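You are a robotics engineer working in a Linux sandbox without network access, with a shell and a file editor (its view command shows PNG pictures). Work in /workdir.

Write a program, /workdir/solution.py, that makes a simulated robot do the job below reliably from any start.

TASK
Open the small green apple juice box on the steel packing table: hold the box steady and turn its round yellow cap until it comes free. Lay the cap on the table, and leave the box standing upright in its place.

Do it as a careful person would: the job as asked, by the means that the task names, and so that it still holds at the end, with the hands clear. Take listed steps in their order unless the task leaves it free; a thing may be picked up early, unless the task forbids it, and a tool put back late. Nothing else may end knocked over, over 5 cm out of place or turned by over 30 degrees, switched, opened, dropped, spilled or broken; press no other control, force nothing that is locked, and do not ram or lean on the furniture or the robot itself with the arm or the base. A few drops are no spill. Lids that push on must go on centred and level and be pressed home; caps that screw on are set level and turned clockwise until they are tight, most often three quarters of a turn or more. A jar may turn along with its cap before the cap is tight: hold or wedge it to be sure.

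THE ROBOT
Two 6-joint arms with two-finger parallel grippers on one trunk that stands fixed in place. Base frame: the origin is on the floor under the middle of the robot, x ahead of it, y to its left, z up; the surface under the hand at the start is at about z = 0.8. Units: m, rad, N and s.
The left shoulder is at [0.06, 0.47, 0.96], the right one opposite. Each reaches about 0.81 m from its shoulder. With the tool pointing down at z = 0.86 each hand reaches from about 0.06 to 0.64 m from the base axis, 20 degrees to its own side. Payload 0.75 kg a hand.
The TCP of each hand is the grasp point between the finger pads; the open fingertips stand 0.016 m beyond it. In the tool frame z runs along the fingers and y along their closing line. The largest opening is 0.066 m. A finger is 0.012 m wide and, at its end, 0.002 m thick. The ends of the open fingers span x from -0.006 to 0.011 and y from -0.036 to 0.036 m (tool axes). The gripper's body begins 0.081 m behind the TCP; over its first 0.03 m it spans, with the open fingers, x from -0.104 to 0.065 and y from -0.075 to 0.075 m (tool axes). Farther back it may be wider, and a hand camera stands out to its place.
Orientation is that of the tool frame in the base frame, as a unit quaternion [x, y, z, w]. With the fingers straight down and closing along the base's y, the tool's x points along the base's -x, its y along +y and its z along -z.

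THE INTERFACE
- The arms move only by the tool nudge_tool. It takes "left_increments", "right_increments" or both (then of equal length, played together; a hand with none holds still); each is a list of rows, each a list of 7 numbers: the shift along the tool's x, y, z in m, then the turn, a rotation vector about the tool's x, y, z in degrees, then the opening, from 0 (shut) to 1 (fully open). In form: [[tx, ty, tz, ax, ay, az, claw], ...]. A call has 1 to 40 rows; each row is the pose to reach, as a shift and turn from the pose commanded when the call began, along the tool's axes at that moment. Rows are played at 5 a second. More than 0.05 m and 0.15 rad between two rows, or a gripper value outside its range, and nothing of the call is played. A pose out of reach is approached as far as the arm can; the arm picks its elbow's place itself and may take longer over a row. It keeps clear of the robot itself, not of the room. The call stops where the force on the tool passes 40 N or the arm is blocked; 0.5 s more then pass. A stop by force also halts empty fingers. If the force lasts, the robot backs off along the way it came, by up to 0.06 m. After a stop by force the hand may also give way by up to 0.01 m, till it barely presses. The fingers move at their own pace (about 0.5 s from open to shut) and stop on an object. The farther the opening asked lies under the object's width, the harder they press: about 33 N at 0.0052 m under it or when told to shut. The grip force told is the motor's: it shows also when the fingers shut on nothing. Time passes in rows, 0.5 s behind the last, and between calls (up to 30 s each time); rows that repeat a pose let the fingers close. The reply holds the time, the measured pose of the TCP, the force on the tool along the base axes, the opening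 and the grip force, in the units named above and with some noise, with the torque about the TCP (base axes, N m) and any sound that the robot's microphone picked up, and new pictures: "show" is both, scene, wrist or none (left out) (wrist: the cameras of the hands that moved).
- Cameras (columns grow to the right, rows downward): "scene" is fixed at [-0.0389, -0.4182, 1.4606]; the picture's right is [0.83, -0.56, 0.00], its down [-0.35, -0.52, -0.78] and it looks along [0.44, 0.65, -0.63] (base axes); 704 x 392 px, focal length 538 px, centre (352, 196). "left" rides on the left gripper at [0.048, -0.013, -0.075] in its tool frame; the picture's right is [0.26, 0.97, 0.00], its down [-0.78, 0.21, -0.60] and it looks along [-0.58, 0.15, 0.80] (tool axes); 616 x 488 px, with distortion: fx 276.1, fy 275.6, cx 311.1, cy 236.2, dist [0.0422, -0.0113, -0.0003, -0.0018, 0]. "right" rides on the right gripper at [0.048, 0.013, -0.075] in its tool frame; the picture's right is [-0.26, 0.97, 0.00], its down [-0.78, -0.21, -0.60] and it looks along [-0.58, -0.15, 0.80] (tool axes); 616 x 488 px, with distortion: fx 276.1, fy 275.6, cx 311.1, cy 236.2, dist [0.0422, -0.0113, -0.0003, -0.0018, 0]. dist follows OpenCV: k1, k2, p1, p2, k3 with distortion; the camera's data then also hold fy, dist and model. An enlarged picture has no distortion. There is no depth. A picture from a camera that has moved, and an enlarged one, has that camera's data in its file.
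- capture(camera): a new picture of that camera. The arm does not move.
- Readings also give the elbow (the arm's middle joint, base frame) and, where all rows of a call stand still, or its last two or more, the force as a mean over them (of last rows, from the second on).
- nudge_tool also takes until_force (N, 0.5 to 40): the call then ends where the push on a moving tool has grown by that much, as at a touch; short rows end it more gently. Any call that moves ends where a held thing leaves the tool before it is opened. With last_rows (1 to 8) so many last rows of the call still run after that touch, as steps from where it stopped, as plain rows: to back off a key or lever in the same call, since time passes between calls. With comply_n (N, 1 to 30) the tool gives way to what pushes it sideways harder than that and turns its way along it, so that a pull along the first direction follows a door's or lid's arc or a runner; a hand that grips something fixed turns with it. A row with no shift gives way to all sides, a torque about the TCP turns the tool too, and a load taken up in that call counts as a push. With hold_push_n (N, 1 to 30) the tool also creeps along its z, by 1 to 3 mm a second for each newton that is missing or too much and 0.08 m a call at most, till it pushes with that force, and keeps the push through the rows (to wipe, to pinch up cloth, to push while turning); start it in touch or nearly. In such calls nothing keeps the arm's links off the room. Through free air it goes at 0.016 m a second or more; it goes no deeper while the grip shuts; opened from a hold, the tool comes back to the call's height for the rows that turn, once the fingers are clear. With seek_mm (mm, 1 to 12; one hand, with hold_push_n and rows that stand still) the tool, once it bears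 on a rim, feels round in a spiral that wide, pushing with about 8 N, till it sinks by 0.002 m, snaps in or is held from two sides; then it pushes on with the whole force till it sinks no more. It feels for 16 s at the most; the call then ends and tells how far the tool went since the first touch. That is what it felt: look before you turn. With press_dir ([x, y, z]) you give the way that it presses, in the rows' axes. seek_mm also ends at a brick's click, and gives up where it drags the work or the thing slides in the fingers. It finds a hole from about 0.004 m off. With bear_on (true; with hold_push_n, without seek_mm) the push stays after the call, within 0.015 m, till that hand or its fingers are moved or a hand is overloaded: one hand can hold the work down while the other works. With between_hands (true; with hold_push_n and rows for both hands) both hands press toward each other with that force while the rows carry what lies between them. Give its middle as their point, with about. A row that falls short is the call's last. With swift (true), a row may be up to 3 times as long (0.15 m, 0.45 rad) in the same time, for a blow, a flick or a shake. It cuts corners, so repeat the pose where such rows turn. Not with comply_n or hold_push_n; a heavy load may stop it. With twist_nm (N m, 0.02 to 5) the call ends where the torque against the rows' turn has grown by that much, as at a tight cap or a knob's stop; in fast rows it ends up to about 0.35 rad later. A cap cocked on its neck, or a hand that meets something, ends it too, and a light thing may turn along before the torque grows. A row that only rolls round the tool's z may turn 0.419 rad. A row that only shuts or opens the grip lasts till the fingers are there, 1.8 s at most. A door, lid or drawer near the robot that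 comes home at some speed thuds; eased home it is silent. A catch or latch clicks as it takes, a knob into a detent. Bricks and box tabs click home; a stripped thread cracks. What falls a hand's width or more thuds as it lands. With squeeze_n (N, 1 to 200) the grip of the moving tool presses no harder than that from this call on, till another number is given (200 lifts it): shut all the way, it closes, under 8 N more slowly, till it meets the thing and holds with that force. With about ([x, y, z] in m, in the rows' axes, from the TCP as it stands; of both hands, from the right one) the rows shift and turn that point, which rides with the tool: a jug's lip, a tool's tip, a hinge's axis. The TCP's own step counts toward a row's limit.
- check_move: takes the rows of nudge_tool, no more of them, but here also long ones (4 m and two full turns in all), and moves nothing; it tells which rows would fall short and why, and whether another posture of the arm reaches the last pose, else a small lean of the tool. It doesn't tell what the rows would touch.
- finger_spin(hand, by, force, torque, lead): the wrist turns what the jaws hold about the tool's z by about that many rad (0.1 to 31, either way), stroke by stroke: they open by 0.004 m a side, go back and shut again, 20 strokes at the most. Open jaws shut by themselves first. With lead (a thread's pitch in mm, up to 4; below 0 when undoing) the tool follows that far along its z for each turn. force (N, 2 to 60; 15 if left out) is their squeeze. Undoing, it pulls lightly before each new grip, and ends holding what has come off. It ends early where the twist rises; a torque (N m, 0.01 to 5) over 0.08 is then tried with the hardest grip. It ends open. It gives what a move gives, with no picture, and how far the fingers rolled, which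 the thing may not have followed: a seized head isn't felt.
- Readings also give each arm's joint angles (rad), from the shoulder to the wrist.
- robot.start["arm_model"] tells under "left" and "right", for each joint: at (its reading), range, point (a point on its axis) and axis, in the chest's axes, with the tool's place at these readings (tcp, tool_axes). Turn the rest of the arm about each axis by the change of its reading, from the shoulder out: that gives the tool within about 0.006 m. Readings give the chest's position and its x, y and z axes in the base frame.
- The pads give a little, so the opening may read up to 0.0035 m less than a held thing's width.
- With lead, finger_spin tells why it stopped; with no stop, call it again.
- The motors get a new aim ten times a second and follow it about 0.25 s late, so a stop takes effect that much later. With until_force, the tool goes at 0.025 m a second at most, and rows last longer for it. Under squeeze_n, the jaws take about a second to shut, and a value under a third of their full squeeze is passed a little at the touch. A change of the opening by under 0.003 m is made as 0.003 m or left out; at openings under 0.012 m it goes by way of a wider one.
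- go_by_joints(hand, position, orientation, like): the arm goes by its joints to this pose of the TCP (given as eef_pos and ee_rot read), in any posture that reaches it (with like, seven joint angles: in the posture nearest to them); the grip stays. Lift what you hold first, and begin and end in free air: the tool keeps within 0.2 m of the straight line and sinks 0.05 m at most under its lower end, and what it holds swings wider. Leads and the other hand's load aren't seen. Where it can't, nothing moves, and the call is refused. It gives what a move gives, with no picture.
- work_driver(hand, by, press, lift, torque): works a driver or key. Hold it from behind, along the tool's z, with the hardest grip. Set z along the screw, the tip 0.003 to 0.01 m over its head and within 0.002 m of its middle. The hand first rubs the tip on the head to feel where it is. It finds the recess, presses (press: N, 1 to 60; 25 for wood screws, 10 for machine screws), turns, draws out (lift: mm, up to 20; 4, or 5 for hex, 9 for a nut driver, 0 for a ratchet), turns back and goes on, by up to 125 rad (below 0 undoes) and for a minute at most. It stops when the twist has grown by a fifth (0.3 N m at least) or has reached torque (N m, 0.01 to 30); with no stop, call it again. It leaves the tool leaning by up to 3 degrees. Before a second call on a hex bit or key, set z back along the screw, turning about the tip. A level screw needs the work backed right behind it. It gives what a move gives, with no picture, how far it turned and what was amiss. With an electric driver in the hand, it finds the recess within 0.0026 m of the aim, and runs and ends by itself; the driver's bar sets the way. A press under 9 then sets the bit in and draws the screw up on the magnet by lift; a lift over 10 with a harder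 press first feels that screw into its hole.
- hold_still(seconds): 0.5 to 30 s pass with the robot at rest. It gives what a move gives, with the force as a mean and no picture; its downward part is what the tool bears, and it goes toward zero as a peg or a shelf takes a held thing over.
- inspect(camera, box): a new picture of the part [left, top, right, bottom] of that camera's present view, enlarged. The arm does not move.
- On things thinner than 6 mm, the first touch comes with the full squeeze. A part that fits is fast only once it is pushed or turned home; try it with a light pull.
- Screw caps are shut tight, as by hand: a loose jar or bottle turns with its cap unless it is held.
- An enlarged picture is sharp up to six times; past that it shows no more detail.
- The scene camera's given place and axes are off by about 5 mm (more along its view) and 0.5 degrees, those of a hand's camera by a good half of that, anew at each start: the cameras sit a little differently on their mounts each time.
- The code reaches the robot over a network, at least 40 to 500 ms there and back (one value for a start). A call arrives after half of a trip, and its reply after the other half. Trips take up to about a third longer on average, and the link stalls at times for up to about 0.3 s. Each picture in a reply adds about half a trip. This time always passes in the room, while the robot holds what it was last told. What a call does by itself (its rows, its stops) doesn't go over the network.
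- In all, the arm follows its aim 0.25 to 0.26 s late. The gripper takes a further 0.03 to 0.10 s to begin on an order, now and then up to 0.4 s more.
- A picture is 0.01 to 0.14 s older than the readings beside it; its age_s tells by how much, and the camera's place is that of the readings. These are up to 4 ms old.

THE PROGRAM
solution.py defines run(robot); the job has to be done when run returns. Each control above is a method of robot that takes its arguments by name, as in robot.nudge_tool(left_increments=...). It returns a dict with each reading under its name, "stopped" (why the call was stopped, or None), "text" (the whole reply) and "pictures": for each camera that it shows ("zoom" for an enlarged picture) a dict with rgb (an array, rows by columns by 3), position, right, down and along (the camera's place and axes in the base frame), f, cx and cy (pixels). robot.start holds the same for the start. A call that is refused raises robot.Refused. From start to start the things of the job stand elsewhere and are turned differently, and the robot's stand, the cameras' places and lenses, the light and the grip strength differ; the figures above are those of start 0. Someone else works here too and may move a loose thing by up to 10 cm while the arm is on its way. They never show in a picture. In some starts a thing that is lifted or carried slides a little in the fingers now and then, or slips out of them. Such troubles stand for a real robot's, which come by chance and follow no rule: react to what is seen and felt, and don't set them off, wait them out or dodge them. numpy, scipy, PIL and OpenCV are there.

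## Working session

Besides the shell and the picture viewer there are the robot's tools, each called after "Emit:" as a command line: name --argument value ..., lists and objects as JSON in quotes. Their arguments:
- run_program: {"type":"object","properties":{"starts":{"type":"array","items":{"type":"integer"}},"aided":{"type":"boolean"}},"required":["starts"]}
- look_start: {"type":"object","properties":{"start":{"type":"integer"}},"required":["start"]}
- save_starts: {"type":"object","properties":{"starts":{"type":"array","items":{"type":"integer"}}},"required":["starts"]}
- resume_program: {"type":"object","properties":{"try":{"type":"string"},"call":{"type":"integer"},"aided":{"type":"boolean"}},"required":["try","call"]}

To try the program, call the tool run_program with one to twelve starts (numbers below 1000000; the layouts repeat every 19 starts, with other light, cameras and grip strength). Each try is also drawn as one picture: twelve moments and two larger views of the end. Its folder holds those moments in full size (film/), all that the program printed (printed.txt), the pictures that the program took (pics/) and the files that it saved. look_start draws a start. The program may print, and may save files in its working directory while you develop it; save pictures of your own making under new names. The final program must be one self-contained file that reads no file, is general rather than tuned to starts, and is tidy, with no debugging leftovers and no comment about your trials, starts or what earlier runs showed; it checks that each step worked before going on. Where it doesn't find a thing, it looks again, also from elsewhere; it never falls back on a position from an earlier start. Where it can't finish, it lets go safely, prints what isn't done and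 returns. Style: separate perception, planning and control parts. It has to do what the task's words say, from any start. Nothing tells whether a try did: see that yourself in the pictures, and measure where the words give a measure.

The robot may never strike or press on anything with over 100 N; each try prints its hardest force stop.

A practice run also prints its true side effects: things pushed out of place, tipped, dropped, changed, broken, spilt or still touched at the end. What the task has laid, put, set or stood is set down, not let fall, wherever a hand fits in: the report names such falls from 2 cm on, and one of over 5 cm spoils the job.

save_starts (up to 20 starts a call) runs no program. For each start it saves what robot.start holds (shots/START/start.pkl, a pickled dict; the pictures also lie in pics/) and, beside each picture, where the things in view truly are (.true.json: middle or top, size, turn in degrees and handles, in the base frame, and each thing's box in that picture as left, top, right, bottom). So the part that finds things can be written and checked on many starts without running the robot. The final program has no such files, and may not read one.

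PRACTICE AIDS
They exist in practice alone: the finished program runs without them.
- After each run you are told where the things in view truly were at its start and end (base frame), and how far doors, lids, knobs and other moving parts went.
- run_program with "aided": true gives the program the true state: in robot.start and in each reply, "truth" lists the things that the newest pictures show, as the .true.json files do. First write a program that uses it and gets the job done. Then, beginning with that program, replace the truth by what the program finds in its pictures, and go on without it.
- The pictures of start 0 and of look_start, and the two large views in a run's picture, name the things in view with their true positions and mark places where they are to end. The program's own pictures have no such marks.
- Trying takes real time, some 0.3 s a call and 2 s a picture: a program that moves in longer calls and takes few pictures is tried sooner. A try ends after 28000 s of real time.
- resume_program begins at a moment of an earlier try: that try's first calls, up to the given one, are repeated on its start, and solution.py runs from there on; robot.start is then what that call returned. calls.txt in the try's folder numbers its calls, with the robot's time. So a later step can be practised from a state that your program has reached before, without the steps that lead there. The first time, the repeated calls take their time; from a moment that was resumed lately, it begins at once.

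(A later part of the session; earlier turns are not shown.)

View /workdir/runs/009_start4/sheet.png

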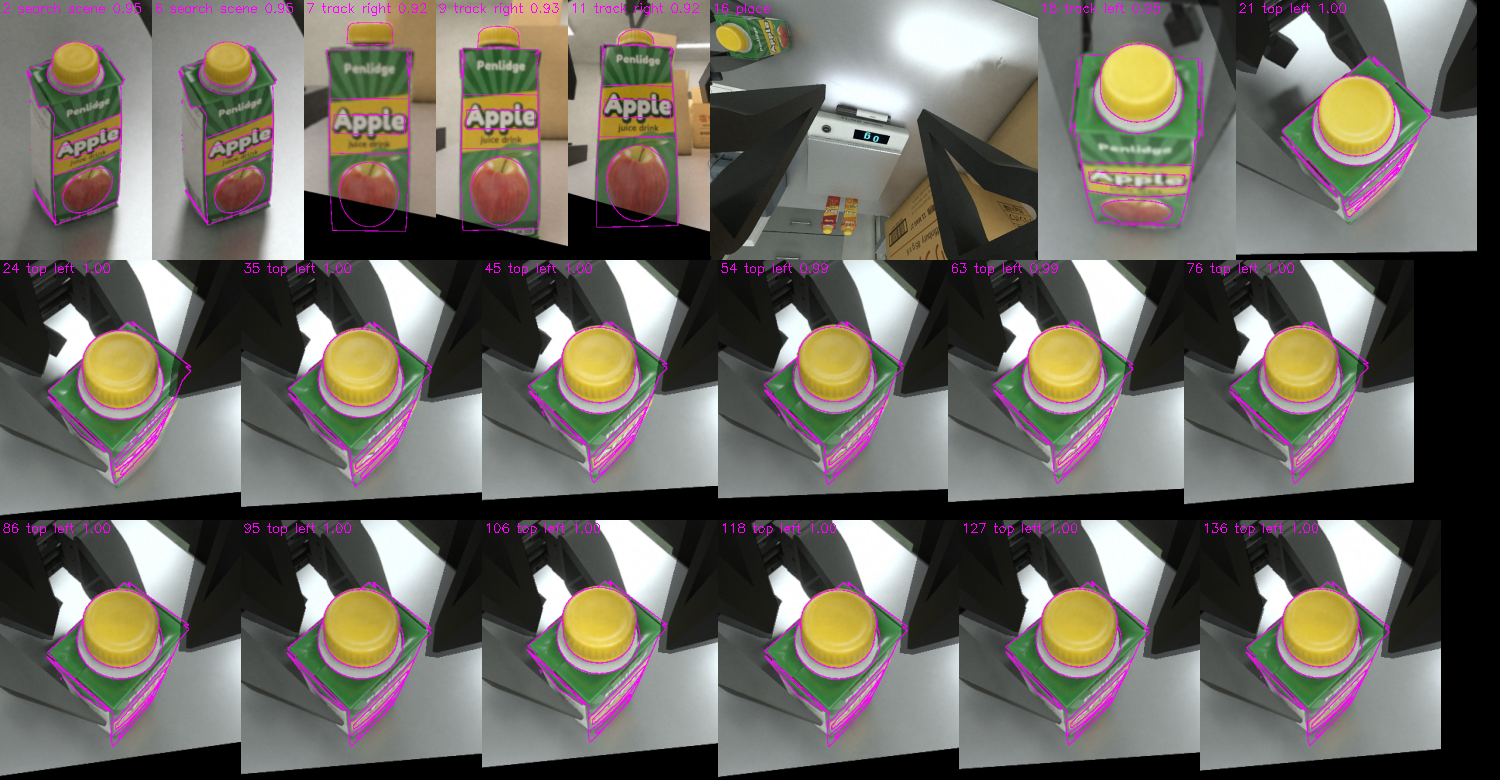

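```bash
cd /workdir; sed -n 14,75p runs/009_start4/debug.txt | cut -c1-230
```

```text
   #12 t14.1 nudge r n4  p[333.9 118.8 873.3] F[-10.3 -14.6   7.2] M[0.21, 0.02, 0.34] w66.0 g0 q6 0.84 
   #13 t15.0 nudge r n1  p[334.3 119.1 873. ] F[ 1.9  2.3 -1.2] M[-0.12, -0.04, -0.07] w66.0 g0 q6 0.84 
box in hand [-1.1 -0.1  3.8]
   #14 t17.2 nudge r n3 {'squeeze_n': 16} p[334.2 119.2 873.8] F[-1.4 -0.5  0.2] M[0.11, -0.03, -0.06] w46.4 g16 q6 0.84 
      TRUTH juice box [0.351, 0.116, 0.859] yaw -170.0 tilt 0 lid [0.351, 0.116, 0.916] yaw -170.0 tilt 0
   #15 t18.1 nudge r n1  p[334.3 120.1 873.6] F[-10.3 -15.2  11.7] M[-0.36, -0.05, -0.2] w46.4 g16 q6 0.82 
      TRUTH juice box [0.351, 0.116, 0.859] yaw -170.0 tilt 0 lid [0.351, 0.117, 0.916] yaw -170.0 tilt 0
      TRUTH juice box [0.351, 0.117, 0.859] yaw -170.0 tilt 0 lid [0.351, 0.117, 0.916] yaw -170.0 tilt 0
places [([0.31, 0.26], 0.23), ([0.31, 0.29], 0.15), ([0.31, 0.33], 0.11), ([0.31, 0.37], 0.11), ([0.35, 0.26], 0.15), ([0.35, 0.29], 0.14), ([0.35, 0.33], 0.13), ([0.35, 0.37], 0.12), ([0.39, 0.26], 0.12), ([0.39, 0.29], 0.12), ([
   #17 t23.1 nudge l n19  p[ 292.3  181.4 1026.9] F[-8.9 11.7 -4. ] M[0.33, 0.22, 0.05] w46.1 g0 q6 -1.49 
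      TRUTH juice box [0.351, 0.117, 0.859] yaw -170.0 tilt 0 lid [0.351, 0.118, 0.916] yaw -170.0 tilt 0
track left #18: mid [353.1 111.6 885.3] yaw 11.4 lean [-2.4  1.1] match 0.95 moved [ 9.1 -9.   5.3] deg [-1.1 -2.4 -1.5]
   #19 t25.5 nudge l n5  p[349.7 113.8 973.3] F[-10.   13.9  -3.5] M[0.28, 0.32, 0.04] w46.1 g0 q6 -1.51 
top left #21: mid [350.  109.7 880.3] yaw 9.0 lean [-0.5  3. ] match 1.00 moved [-3.1 -1.8 -5. ] deg [-1.8  1.8 -2.4]
   #22 t27.7 nudge l n2  p[351.1 110.3 934.6] F[ 1.4 -3.6  5.5] M[0.32, 0.15, -0.01] w46.1 g0 q6 -1.52 
top left #24: mid [349.4 110.5 880.3] yaw 9.1 lean [-1.4  2.8] match 1.00 moved [-0.5  0.8 -0. ] deg [ 0.2 -0.9  0.1]
   #25 t29.7 nudge l n1  p[348.1 112.1 927.3] F[-0.5 -0.4  3.1] M[0.05, -0.09, 0.02] w46.1 g0 q6 -1.53 
      TRUTH juice box [0.351, 0.118, 0.859] yaw -170.0 tilt 1 lid [0.351, 0.118, 0.916] yaw -170.0 tilt 1
   #26 t30.7 nudge l n1  p[346.9 113.8 928.6] F[-10.9  14.6  -4.1] M[-0.34, -0.14, -0.01] w46.1 g0 q6 -1.51 
   #27 t31.7 nudge l n1  p[348.8 111.4 929.6] F[-5.8  7.2  0.5] M[0.34, 0.13, 0.01] w46.1 g0 q6 -1.53 
   #28 t33.2 nudge l n3 {'squeeze_n': 35} p[348.7 110.9 929.7] F[-6.9  7.   1.4] M[-0.12, -0.02, 0.07] w26.2 g32 q6 -1.53 
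      TRUTH juice box [0.352, 0.118, 0.859] yaw -171.0 tilt 0 lid [0.352, 0.118, 0.916] yaw -171.0 tilt 0
cap in hand [ 1.4 -1.5 19.4]
   #29 t34.2 nudge l n1  p[348.7 111.  929.8] F[ 1.9 -2.2 -2.4] M[-0.47, -0.33, 0.01] w26.2 g33 q6 -1.53 
   #30 t38.3 nudge l n17  p[351.2 113.4 930.7] F[ 6.5 -5.8  2.5] M[0.28, -0.1, -0.1] w26.2 g32 q6 0.55 
      TRUTH juice box [0.35, 0.119, 0.859] yaw -170.0 tilt 1 lid [0.35, 0.119, 0.917] yaw -51.0 tilt 1
   #31 t39.3 nudge l n1  p[351.2 113.5 930.8] F[ 1.1 -1.7 -1.3] M[-0.37, -0.35, 0.1] w26.2 g33 q6 0.55 
   #32 t40.6 nudge l n2  p[350.8 113.9 930.8] F[ 2.  -1.1 -0.7] M[-0.3, -0.2, 0.02] w46.1 g0 q6 0.55 
   #33 t44.8 nudge l n17  p[347.5 115.  933.5] F[-7.6  8.9 -5.8] M[-0.21, -0.31, 0.01] w46.1 g0 q6 -1.52 
      TRUTH juice box [0.35, 0.119, 0.859] yaw -170.0 tilt 1 lid [0.35, 0.12, 0.917] yaw -51.0 tilt 1
top left #35: mid [349.2 113.6 881.9] yaw 9.8 lean [-2.6  1. ] match 1.00 moved [0.2 3.1 1.6] deg [ 1.9 -2.1  0.8]
   #36 t46.7 nudge l n1  p[346.4 113.5 929.5] F[ 11.5 -15.6   0.4] M[0.32, 0.17, -0.02] w46.1 g0 q6 -1.52 
   #37 t47.6 nudge l n1  p[346.  115.6 931. ] F[ 1.3 -1.4 -8.1] M[-0.34, -0.14, 0.01] w46.1 g0 q6 -1.53 
   #38 t49.2 nudge l n3 {'squeeze_n': 35} p[346.1 115.6 931.8] F[ 1.6 -1.5 -4.3] M[-0.27, -0.18, 0.04] w26.2 g33 q6 -1.53 
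      TRUTH juice box [0.349, 0.12, 0.86] yaw -170.0 tilt 2 lid [0.348, 0.121, 0.918] yaw -51.0 tilt 2
cap in hand [ 0.8  1.5 20. ]
   #39 t50.1 nudge l n1  p[346.1 115.6 931.8] F[  7.1 -10.1   0.7] M[0.32, 0.09, 0.01] w26.2 g33 q6 -1.53 
      TRUTH juice box [0.349, 0.12, 0.86] yaw -170.0 tilt 2 lid [0.349, 0.121, 0.918] yaw -51.0 tilt 2
   #40 t54.3 nudge l n17  p[348.4 115.8 932.9] F[-0.2  1.8 -0.4] M[-0.55, -0.43, -0.06] w26.2 g33 q6 0.56 
      TRUTH juice box [0.349, 0.12, 0.859] yaw -170.0 tilt 2 lid [0.348, 0.121, 0.919] yaw 69.0 tilt 1
   #41 t55.2 nudge l n1  p[348.4 115.7 932.9] F[  9.1 -11.4   2.1] M[0.17, 0.19, -0.05] w26.2 g33 q6 0.56 
   #42 t56.6 nudge l n2  p[348.4 115.7 932.9] F[ 5.  -5.9  0.2] M[0.18, 0.03, -0.03] w46.2 g0 q6 0.56 
      TRUTH juice box [0.349, 0.12, 0.859] yaw -170.0 tilt 1 lid [0.349, 0.121, 0.919] yaw 69.0 tilt 1
   #43 t60.7 nudge l n17  p[346.3 115.1 934.6] F[-0.2  1.  -3. ] M[0.2, 0.12, 0.0] w46.2 g0 q6 -1.52 
      TRUTH juice box [0.35, 0.12, 0.859] yaw -170.0 tilt 1 lid [0.349, 0.121, 0.919] yaw 69.0 tilt 1
top left #45: mid [349.1 115.  883.1] yaw 10.9 lean [-4.1  0.9] match 1.00 moved [1.  2.4 1.2] deg [ 2.  -3.5  2. ]
   #46 t62.6 nudge l n1  p[346.5 115.1 931.4] F[ 7.5 -9.2  3.3] M[0.29, 0.18, -0.02] w46.2 g0 q6 -1.53 
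   #47 t64.2 nudge l n3 {'squeeze_n': 35} p[346.3 114.9 930.9] F[ 5.1 -8.   2.7] M[0.39, 0.11, -0.02] w26.0 g33 q6 -1.53 
      TRUTH juice box [0.349, 0.12, 0.859] yaw -170.0 tilt 2 lid [0.349, 0.121, 0.919] yaw 69.0 tilt 2
cap in hand [ 1.4 -0.8 17.8]
   #48 t65.1 nudge l n1  p[346.3 115.  930.9] F[ 4.8 -7.3 -0.1] M[0.34, 0.14, -0.03] w26.0 g33 q6 -1.53 
   #49 t69.3 nudge l n17  p[348.4 116.4 931.9] F[-0.9  1.8 -5.5] M[-0.41, -0.26, 0.02] w26.0 g33 q6 0.56 
      TRUTH juice box [0.349, 0.12, 0.859] yaw -170.0 tilt 2 lid [0.348, 0.122, 0.92] yaw -171.0 tilt 3
   #50 t70.2 nudge l n1  p[348.6 116.2 932. ] F[ 6.9 -8.3  3.1] M[0.33, 0.15, 0.0] w26.0 g34 q6 0.56 
   #51 t71.6 nudge l n2  p[348.8 116.1 932. ] F[ 5.8 -8.6  2. ] M[0.34, 0.16, -0.01] w46.1 g0 q6 0.56 
      TRUTH juice box [0.349, 0.12, 0.859] yaw -170.0 tilt 2 lid [0.348, 0.122, 0.919] yaw -171.0 tilt 2
   #52 t75.7 nudge l n17  p[345.4 117.4 935.7] F[-2.6  2.9 -3.1] M[0.03, 0.01, -0.02] w46.1 g0 q6 -1.52 
      TRUTH juice box [0.349, 0.12, 0.859] yaw -171.0 tilt 2 lid [0.349, 0.121, 0.919] yaw -171.0 tilt 2
top left #54: mid [349.  115.9 883.4] yaw 11.4 lean [-4.7  0.5] match 0.99 moved [1.8 2.  0.4] deg [ 2.4 -4.1  2.5]
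   #55 t77.6 nudge l n1  p[345.2 115.6 932.3] F[  8.3 -10.    3.2] M[0.31, 0.15, -0.08] w46.1 g0 q6 -1.53 
   #56 t79.2 nudge l n3 {'squeeze_n': 35} p[345.5 115.  931.5] F[ 3.2 -3.6 -0.2] M[-0.21, -0.34, 0.02] w26.2 g33 q6 -1.52 
      TRUTH juice box [0.349, 0.12, 0.859] yaw -171.0 tilt 2 lid [0.348, 0.122, 0.919] yaw -171.0 tilt 1
```

```bash
cd /workdir; for s in 2 3 7 9 11; do echo ==== $s; grep -E "^(top|pull|cap in|box in|Not|Done|Plan|search|track|caps|table|yellow|refus)" runs/009_start$s/debug.txt | cut -c1-190 | head -40; done
```

```text
==== 2
search scene #2: mid [450.9  84.5 880. ] yaw 170.9 lean [ 0.1 -0.1] match 0.93 
Plan(holder='right', turner='left', heading=np.float64(1.4126479172564004))
search scene #6: mid [451.   84.5 880. ] yaw 170.6 lean [ 0.1 -0.1] match 0.94 
track right #7: mid [443.3  91.5 867.5] yaw 172.5 lean [0.9 4.1] match 0.92 moved [ -7.7   7.  -12.5] deg [-4.1  0.9  1.6]
track right #9: mid [444.9  90.8 872.1] yaw 170.9 lean [1.3 4.7] match 0.92 moved [ 1.6 -0.7  4.6] deg [-0.6  0.3 -1.6]
track right #11: mid [445.5  90.3 874.3] yaw 168.7 lean [1.3 4.4] match 0.92 moved [ 0.6 -0.5  2.2] deg [ 0.2 -0.2 -2.2]
box in hand [-1.9  0.7  6.2]
track left #18: mid [460.9  67.3 889.9] yaw 169.9 lean [-2.7  2.4] match 1.00 moved [ 10.  -17.2   9.9] deg [-2.4 -2.7 -1.1]
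top left #21: mid [456.   65.4 882.6] yaw 169.1 lean [-2.3  3.9] match 1.00 moved [-5.  -1.9 -7.3] deg [-1.5  0.4 -0.9]
top left #24: mid [453.6  68.  882.6] yaw 169.3 lean [-3.1  3.2] match 1.00 moved [-2.4  2.6 -0. ] deg [ 0.7 -0.8  0.2]
cap in hand [ 0.  -0.2 20.1]
top left #35: mid [453.5  70.2 883.6] yaw 169.6 lean [-4.   3.6] match 1.00 moved [0.4 2.6 1. ] deg [ 0.2 -1.7  0.6]
cap in hand [ 2.1  0.7 21.9]
top left #45: mid [452.9  72.3 885. ] yaw 171.6 lean [-5.9  2.5] match 0.99 moved [0.3 2.2 1.4] deg [ 1.2 -3.5  2.7]
cap in hand [ 0.  -0.4 19.4]
top left #58: mid [453.8  71.5 885.5] yaw 171.5 lean [-6.5  3. ] match 0.99 moved [ 2.8 -0.   0.7] deg [ 0.7 -4.2  2.5]
cap in hand [ 0.3  1.  20.9]
top left #68: mid [453.4  72.1 885.1] yaw 171.0 lean [-6.2  3.2] match 0.99 moved [ 1.9  1.1 -0.3] deg [ 0.5 -3.9  2. ]
cap in hand [-0.9 -0.5 17.7]
top left #77: mid [454.1  71.9 885.2] yaw 170.2 lean [-5.6  2.5] match 0.99 moved [2.7 0.1 0.2] deg [ 1.3 -3.3  1.2]
cap in hand [-0.5  0.1 17.4]
top left #86: mid [454.4  71.6 885.4] yaw 171.1 lean [-6.4  3.4] match 0.99 moved [2.1 0.4 0.3] deg [ 0.3 -4.   2.1]
cap in hand [ 0.1 -0.2 22.6]
top left #99: mid [454.5  71.4 885.4] yaw 170.4 lean [-6.3  2.8] match 0.99 moved [2.2 0.1 0.1] deg [ 1.  -4.   1.5]
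cap in hand [-0.2  0.6 17.6]
top left #110: mid [454.2  71.6 885.3] yaw 170.2 lean [-5.9  2.6] match 0.99 moved [1.8 0.7 0. ] deg [ 1.2 -3.6  1.3]
cap in hand [ 0.5 -0.9 22.6]
top left #121: mid [449.4  63.2 874.3] yaw -179.5 lean [-8.1  1.3] match 0.49 moved [ -2.9  -7.7 -10.9] deg [ 1.6 -5.3 11.6]
Not done: the cap is no longer seen on the box.
==== 3
search scene #2: mid [423.9  74.6 880. ] yaw 28.8 lean [-0.  0.] match 0.94 
Plan(holder='right', turner='left', heading=np.float64(0.5033527973842866))
search scene #6: mid [423.8  74.6 880. ] yaw 28.7 lean [-0.  0.] match 0.94 
track right #7: mid [417.3  97.2 876.3] yaw 26.9 lean [ 2.2 -2.1] match 0.92 moved [-6.6 22.6 -3.7] deg [ 2.1  2.2 -2. ]
track right #10: mid [427.2  96.9 877.5] yaw 27.7 lean [ 1.9 -1.6] match 0.95 moved [ 9.9 -0.3  1.2] deg [-0.5 -0.3  0.8]
track right #12: mid [424.1  92.5 877.3] yaw 28.8 lean [ 4.2 -1.4] match 0.89 moved [-3.  -4.4 -0.2] deg [-0.1  2.2  1. ]
box in hand [-1.6  0.5  4.3]
track left #23: mid [428.8  87.5 880.3] yaw 28.9 lean [-0.2  0.6] match 0.00 moved [ 4.9 12.8  0.3] deg [-0.6 -0.2  0. ]
search left #24: mid [427.8  87.1 880.5] yaw 126.4 lean [-0.   0.1] match 0.00 
Not done: the cap was not seen from above.
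==== 7
search scene #2: mid [ 389.4 -182.8  880. ] yaw 138.5 lean [-0. -0.] match 0.95 
Plan(holder='left', turner='right', heading=np.float64(-0.7245520679619304))
search scene #6: mid [ 389.3 -182.9  880. ] yaw 138.7 lean [-0. -0.] match 0.95 
track left #7: mid [ 391.4 -191.2  879.1] yaw 136.6 lean [-0.   0.3] match 0.95 moved [ 2.1 -8.4 -0.9] deg [-0.3 -0.  -1.9]
track left #9: mid [ 389.9 -189.4  880.9] yaw 138.0 lean [ 0.9 -0.8] match 0.93 moved [-1.5  1.9  1.8] deg [1.  1.  1.4]
track left #11: mid [ 388.7 -188.8  880.9] yaw 137.8 lean [ 1.4 -1.4] match 0.91 moved [-1.2  0.5 -0. ] deg [ 0.6  0.5 -0.2]
box in hand [-2.1  1.   3.9]
track right #18: mid [ 391.9 -197.   871.5] yaw 138.1 lean [-0.6  1.9] match 0.88 moved [  2.6 -14.1  -8.5] deg [-1.9 -0.6 -0.4]
top right #21: mid [ 385.9 -194.5  880.8] yaw 136.0 lean [-0.8  0.2] match 0.99 moved [-6.1  2.5  9.4] deg [ 1.8 -0.2 -2.1]
top right #24: mid [ 384.4 -194.1  880.3] yaw 135.8 lean [-0.7  0.5] match 0.99 moved [-1.4  0.4 -0.5] deg [-0.3  0.1 -0.2]
cap in hand [ 2.4  0.8 19. ]
top right #35: mid [ 386.8 -194.1  880.4] yaw 135.9 lean [-1.1  0.8] match 0.99 moved [ 2.3 -0.2  0.1] deg [-0.6 -0.3 -0.1]
cap in hand [ 2.2 -0.4 18.9]
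top right #48: mid [ 388.2 -193.7  880.3] yaw 135.7 lean [-0.9  0.8] match 0.99 moved [ 1.5  0.1 -0. ] deg [-0.7 -0.1 -0.3]
cap in hand [ 2.9 -0.2 18.6]
pull 13.600000000000056 0.0
top right #56: mid [ 389.2 -194.8  880.9] yaw 135.6 lean [-1.   0.4] match 1.00 moved [ 1.1 -1.5  0.6] deg [-0.2 -0.3 -0.4]
table at [ 384.1 -197.5  917.8] expected [ 349.9 -333.6  800.3]
caps right [] near [ 384.1 -197.5  917.8]
Not done: the cap is not seen on the table.
==== 9
search scene #2: mid [349.5 -60.  880. ] yaw 110.2 lean [0.1 0.1] match 0.95 
Plan(holder='left', turner='right', heading=np.float64(-1.2181781186009832))
search scene #6: mid [349.5 -60.  880. ] yaw 109.9 lean [0.1 0.1] match 0.95 
track left #7: mid [365.6 -53.7 893.5] yaw 110.1 lean [-2.5 -1.3] match 0.98 moved [16.1  6.3 13.5] deg [ 1.3 -2.5 -0.1]
track left #9: mid [367.6 -56.8 890.9] yaw 109.8 lean [-1.9 -1.7] match 0.93 moved [ 2.1 -3.1 -2.6] deg [ 0.5  0.6 -0.4]
track left #11: mid [365.9 -53.5 888.3] yaw 107.9 lean [-2.5 -0.8] match 0.92 moved [-1.8  3.3 -2.5] deg [-0.9 -0.6 -1.9]
box in hand [0.4 0.7 3.7]
track right #19: mid [379.  -48.2 860.3] yaw 111.1 lean [-0.   2.6] match 0.85 moved [ 29.6  11.8 -19.7] deg [-2.6  0.   0.9]
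top right #22: mid [374.9 -57.2 877.9] yaw 110.3 lean [0.6 0.7] match 0.98 moved [-4.2 -9.  17.6] deg [ 1.9  0.6 -0.8]
top right #25: mid [374.1 -57.4 877.1] yaw 110.0 lean [1.3 1.4] match 0.97 moved [-0.7 -0.2 -0.8] deg [-0.7  0.8 -0.3]
cap in hand [ 1.7 -1.3 19. ]
top right #38: mid [376.  -56.6 877. ] yaw 110.6 lean [ 1.7 -0.1] match 0.97 moved [ 1.5  0.4 -0.2] deg [0.8 1.1 0.3]
cap in hand [ 0.  -1.1 17.7]
top right #48: mid [376.5 -57.2 876.8] yaw 109.7 lean [1.5 0.8] match 0.97 moved [-0.1 -0.1 -0.2] deg [-0.1  0.9 -0.6]
cap in hand [ 2.5 -0.8 18.8]
pull 14.399999999999968 -0.19999999999997797
top right #59: mid [377.9 -56.4 879.4] yaw 110.7 lean [-0.2  0.6] match 0.99 moved [0.9 0.7 2.6] deg [ 0.1 -0.7  0.4]
table at [ 377.  -198.1  796.7] expected [ 376.7 -198.   796.8]
caps right [[ 375.4 -200.2  796.7]] near [ 377.  -198.1  796.7]
track left #77: mid [369.  -54.6 891.2] yaw 106.8 lean [-2. -2.] match 0.93 moved [ 3.1 -1.1  2.9] deg [ 1.3  0.5 -1.1]
yellow (np.float32(0.0), np.float32(1.0))
Done: the box stands open in its place and its cap lies on the table.
==== 11
search scene #2: mid [ 428.8 -137.4  879.9] yaw 129.6 lean [-0.1 -0.1] match 0.93 
Plan(holder='left', turner='right', heading=np.float64(-0.8790565405630666))
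search scene #6: mid [ 428.8 -137.4  880. ] yaw 129.4 lean [-0.1 -0.1] match 0.93 
track left #7: mid [ 437.4 -123.4  884.3] yaw 129.8 lean [-1.3  1.3] match 0.97 moved [ 8.6 14.   4.3] deg [-1.3 -1.3  0.2]
track left #9: mid [ 436.4 -123.   883.9] yaw 128.4 lean [ 1.1 -1.1] match 0.93 moved [-0.9  0.4 -0.3] deg [ 2.4  2.3 -1.4]
track left #11: mid [ 435.1 -123.7  883.5] yaw 127.0 lean [ 1.2 -1.1] match 0.91 moved [-1.3 -0.7 -0.4] deg [-0.1  0.2 -1.4]
box in hand [ 1.2 -1.2  3.9]
track right #19: mid [ 449.  -123.1  856.2] yaw 128.7 lean [-1.4  2.8] match 0.84 moved [ 20.2  14.3 -23.8] deg [-2.8 -1.5 -1. ]
top right #22: mid [ 433.4 -126.6  878.7] yaw 125.1 lean [-2.6  0.7] match 1.00 moved [-15.6  -3.6  22.5] deg [ 2.2 -1.3 -3.5]
top right #25: mid [ 431.6 -127.3  879.9] yaw 124.5 lean [-1.9  0.1] match 0.99 moved [-1.8 -0.7  1.2] deg [ 0.6  0.8 -0.5]
cap in hand [ 1.7  0.2 19.2]
top right #36: mid [ 433.2 -127.1  880.2] yaw 124.6 lean [-1.7 -0. ] match 0.98 moved [1.2 0.5 0.3] deg [ 0.7  0.9 -0.5]
cap in hand [ 1.5  0.5 18.7]
top right #46: mid [ 434.6 -127.2  879.9] yaw 124.7 lean [-2.3  0.3] match 0.99 moved [ 0.8  0.3 -0.3] deg [ 0.5  0.3 -0.3]
cap in hand [ 2.6  0.5 18.9]
pull 13.399999999999967 -0.200000000000089
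top right #57: mid [ 436.4 -127.5  880.7] yaw 124.4 lean [-3.   0.3] match 1.00 moved [ 1.6 -0.   0.8] deg [ 0.4 -0.3 -0.6]
table at [ 422.9 -144.3  923.9] expected [ 399.6 -268.4  800. ]
caps right [] near [ 422.9 -144.3  923.9]
Not done: the cap is not seen on the table.
```

```bash
cd /workdir; tail -22 runs/009_start7/debug.txt | cut -c1-330; echo; tail -18 runs/009_start11/debug.txt | cut -c1-330; echo; tail -22 runs/009_start3/debug.txt | cut -c1-330
```

```text
   #73 t83.3 nudge r n1  p[ 379.8 -200.8  951.3] F[3.6 3.5 5.8] M[-0.28, 0.22, -0.03] w26.2 g32 q6 -3.05 
      TRUTH juice box [0.386, -0.191, 0.859] yaw -42.0 tilt 0 lid [0.38, -0.198, 0.938] yaw -25.0 tilt 6
   #74 t84.3 nudge r n1  p[ 379.9 -200.5  948.3] F[3.2 2.7 7.2] M[-0.3, 0.27, -0.05] w26.2 g33 q6 -3.05 
      TRUTH juice box [0.386, -0.191, 0.859] yaw -42.0 tilt 0 lid [0.381, -0.197, 0.935] yaw -25.0 tilt 6
   #75 t85.2 nudge r n1  p[ 380.1 -201.2  944.3] F[2.1 3.2 6.5] M[-0.28, 0.28, -0.03] w26.2 g33 q6 -3.05 
      TRUTH juice box [0.386, -0.191, 0.859] yaw -42.0 tilt 0 lid [0.381, -0.198, 0.932] yaw -25.0 tilt 6
   #76 t86.0 nudge r n1  p[ 380.6 -200.7  940.3] F[2.3 3.4 7. ] M[-0.28, 0.28, 0.04] w26.2 g33 q6 -3.05 
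      TRUTH juice box [0.386, -0.191, 0.859] yaw -42.0 tilt 0 lid [0.381, -0.198, 0.927] yaw -25.0 tilt 6
   #77 t86.8 nudge r n1  p[ 380.6 -200.4  936.4] F[1.1 2.8 7.3] M[-0.25, 0.28, -0.01] w26.2 g32 q6 -3.05 
      TRUTH juice box [0.386, -0.191, 0.859] yaw -42.0 tilt 0 lid [0.382, -0.197, 0.923] yaw -25.0 tilt 6
   #78 t87.7 nudge r n1  p[ 381.1 -199.7  935.4] F[ 5.7  4.9 14.8] M[-0.22, 0.34, 0.07] w26.2 g33 q6 -3.05 
   #79 t88.5 nudge r n1  p[ 381.8 -198.6  936.7] F[12.5 10.4  0.5] M[-0.18, 0.31, -0.12] w26.2 g33 q6 -3.06 
      TRUTH juice box [0.386, -0.191, 0.859] yaw -42.0 tilt 0 lid [0.383, -0.196, 0.924] yaw -25.0 tilt 7
table at [ 384.1 -197.5  917.8] expected [ 349.9 -333.6  800.3]
   #80 t89.8 nudge r n2  p[ 381.8 -198.4  937.7] F[13.9 10.7  1.3] M[-0.18, 0.32, -0.01] w46.2 g0 q6 -3.06 heard: thud
      TRUTH juice box [0.386, -0.191, 0.859] yaw -42.0 tilt 0 lid [0.297, -0.306, 0.814] yaw -123.0 tilt 90
   #81 t91.0 nudge r n3  p[ 377.1 -198.4 1000.9] F[-0.3 -1.4 -9.8] M[0.28, -0.18, -0.08] w46.2 g0 q6 -3.06 
      TRUTH juice box [0.386, -0.191, 0.859] yaw -42.0 tilt 0 lid [0.241, -0.394, 0.814] yaw -122.0 tilt 90
   #82 t92.3 nudge r n2  p[ 377.3 -198.  1002.2] F[ 0.7 -0.9 -7. ] M[0.1, -0.04, -0.07] w66.1 g0 q6 -3.06 
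      TRUTH juice box [0.386, -0.191, 0.859] yaw -42.0 tilt 0 lid [0.221, -0.426, 0.814] yaw 58.0 tilt 90
caps right [] near [ 384.1 -197.5  917.8]
Not done: the cap is not seen on the table.

   #76 t93.9 nudge r n1  p[ 419.  -147.   937.6] F[8.4 9.3 3.2] M[-0.3, 0.24, -0.32] w26.2 g34 q6 -3.03 
      TRUTH juice box [0.433, -0.132, 0.859] yaw -53.0 tilt 0 lid [0.421, -0.15, 0.925] yaw -26.0 tilt 4
   #77 t94.8 nudge r n1  p[ 419.5 -146.3  937.5] F[7.7 6.9 5.4] M[-0.29, 0.28, -0.26] w26.2 g33 q6 -3.03 
      TRUTH juice box [0.433, -0.132, 0.859] yaw -53.0 tilt 0 lid [0.422, -0.149, 0.924] yaw -26.0 tilt 4
   #78 t95.8 nudge r n1  p[ 419.8 -146.   935.9] F[10.4 11.2 10.5] M[-0.2, 0.27, -0.28] w26.2 g33 q6 -3.03 
      TRUTH juice box [0.433, -0.131, 0.859] yaw -53.0 tilt 0 lid [0.422, -0.149, 0.923] yaw -26.0 tilt 5
   #79 t96.7 nudge r n1  p[ 420.  -145.8  935.7] F[ 8.9  9.3 12. ] M[-0.18, 0.34, -0.25] w26.2 g33 q6 -3.03 
   #80 t97.7 nudge r n1  p[ 420.6 -145.2  935.5] F[ 7.7  8.2 15.9] M[-0.15, 0.37, -0.23] w26.2 g33 q6 -3.03 
      TRUTH juice box [0.433, -0.131, 0.859] yaw -53.0 tilt 1 lid [0.423, -0.148, 0.923] yaw -26.0 tilt 5
   #81 t98.9 nudge r n2  p[ 419.9 -145.6  942.6] F[ 9.5 10.2 -3.5] M[0.42, -0.23, -0.28] w26.2 g33 q6 -3.03 
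      TRUTH juice box [0.433, -0.132, 0.859] yaw -53.0 tilt 0 lid [0.423, -0.148, 0.929] yaw -26.0 tilt 6
table at [ 422.9 -144.3  923.9] expected [ 399.6 -268.4  800. ]
   #82 t100.3 nudge r n2  p[ 419.5 -145.8  943.5] F[14.2 13.9  0.3] M[-0.22, 0.35, -0.33] w46.4 g0 q6 -3.03 heard: thud
      TRUTH juice box [0.433, -0.132, 0.859] yaw -54.0 tilt 0 lid [0.357, -0.312, 0.805] yaw -128.0 tilt 0
   #83 t101.8 nudge r n4  p[ 413.4 -148.3 1026.8] F[-1.7  0.1 -8.8] M[0.21, -0.3, -0.32] w46.4 g0 q6 -3.03 
   #84 t103.2 nudge r n2  p[ 412.8 -147.5 1027.9] F[ 1.2  1.5 -6.8] M[0.1, 0.0, -0.32] w66.1 g0 q6 -3.03 
caps right [] near [ 422.9 -144.3  923.9]
Not done: the cap is not seen on the table.

   #8 t9.2 nudge r n4  p[334.6  50.7 887.7] F[ -3.4 -13.2   5.5] M[-0.1, 0.36, 0.11] w65.9 g0 q6 -0.69 
   #9 t10.0 nudge r n1  p[332.4  54.  891.2] F[ -1.8 -14.5   5.4] M[-0.09, 0.26, 0.3] w65.9 g0 q6 -0.71 
track right #10: mid [427.2  96.9 877.5] yaw 27.7 lean [ 1.9 -1.6] match 0.95 moved [ 9.9 -0.3  1.2] deg [-0.5 -0.3  0.8]
   #11 t11.7 nudge r n3  p[378.3  71.8 875.3] F[ -6.4 -15.3   6.6] M[0.06, -0.13, -0.31] w65.9 g0 q6 -0.66 
track right #12: mid [424.1  92.5 877.3] yaw 28.8 lean [ 4.2 -1.4] match 0.89 moved [-3.  -4.4 -0.2] deg [-0.1  2.2  1. ]
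   #13 t13.7 nudge r n4  p[419.3  89.5 865.5] F[ -7.3 -15.9   7. ] M[0.11, -0.14, -0.22] w65.9 g0 q6 -0.64 
   #14 t14.7 nudge r n1  p[419.7  90.2 866.4] F[1.4 3.1 0.6] M[-0.06, 0.33, 0.21] w65.9 g0 q6 -0.64 
box in hand [-1.6  0.5  4.3]
   #15 t17.2 nudge r n3 {'squeeze_n': 16} p[419.9  89.9 866.4] F[ 3.   6.  -0.6] M[-0.01, 0.19, 0.13] w36.6 g15 q6 -0.64 
      TRUTH juice box [0.424, 0.078, 0.859] yaw -153.0 tilt 0 lid [0.424, 0.079, 0.916] yaw -153.0 tilt 0
   #16 t18.0 nudge r n1  p[420.2  90.5 866.1] F[ -6.5 -16.6  11.5] M[-0.27, 0.3, 0.12] w36.6 g15 q6 -0.63 
      TRUTH juice box [0.424, 0.079, 0.859] yaw -153.0 tilt 0 lid [0.424, 0.079, 0.916] yaw -153.0 tilt 0
places [([0.31, 0.21], 0.33), ([0.31, 0.24], 0.27), ([0.31, 0.28], 0.17), ([0.31, 0.32], 0.13), ([0.35, 0.21], 0.16), ([0.35, 0.24], 0.17), ([0.35, 0.28], 0.15), ([0.35, 0.32], 0.15), ([0.39, 0.21], 0.13), ([0.39, 0.24], 0.12), ([0.39, 0.28], 0.12), ([0.39, 0.32], 0.13)]
   #18 t22.8 nudge l n21  p[ 366.4  150.9 1030.4] F[-12.4  13.8  -7.7] M[-0.22, -0.06, -0.02] w45.9 g0 q6 3.05 left hand out of reach, approached as far as the arm can: row 19 (row 19: joint 6 at its end (1 is at the shoulder); short by 0.006 m and 0.14 rad)
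      TRUTH juice box [0.425, 0.08, 0.859] yaw -153.0 tilt 0 lid [0.425, 0.08, 0.916] yaw -153.0 tilt 0
   #19 t23.6 nudge l n4  p[ 366.5  150.8 1030.5] F[-7.6  7.5 -4.3] M[-0.02, 0.06, -0.02] w45.9 g0 q6 3.06 left hand out of reach, approached as far as the arm can: row 1 (row 1: joint 6 at its end (1 is at the shoulder); short by 0.005 m and 0.105 rad)
   #20 t24.5 nudge l n4  p[ 366.6  150.6 1030.5] F[-10.2  11.1  -5.1] M[0.04, 0.15, -0.03] w45.9 g0 q6 3.06 left hand out of reach, approached as far as the arm can: row 1 (row 1: joint 6 at its end (1 is at the shoulder); short by 0.005 m and 0.105 rad)
   #21 t25.4 nudge l n4  p[ 366.7  151.1 1030.6] F[-10.1   8.9  -3.4] M[0.25, 0.09, -0.03] w45.9 g0 q6 3.06 left hand out of reach, approached as far as the arm can: row 1 (row 1: joint 6 at its end (1 is at the shoulder); short by 0.004 m and 0.105 rad)
   #22 t26.3 nudge l n4  p[ 366.8  151.  1030.6] F[-9.8  9.1 -2.9] M[0.27, 0.07, -0.03] w45.9 g0 q6 3.06 left hand out of reach, approached as far as the arm can: row 1 (row 1: joint 6 at its end (1 is at the shoulder); short by 0.005 m and 0.105 rad)
track left #23: mid [428.8  87.5 880.3] yaw 28.9 lean [-0.2  0.6] match 0.00 moved [ 4.9 12.8  0.3] deg [-0.6 -0.2  0. ]
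search left #24: mid [427.8  87.1 880.5] yaw 126.4 lean [-0.   0.1] match 0.00 
Not done: the cap was not seen from above.
```

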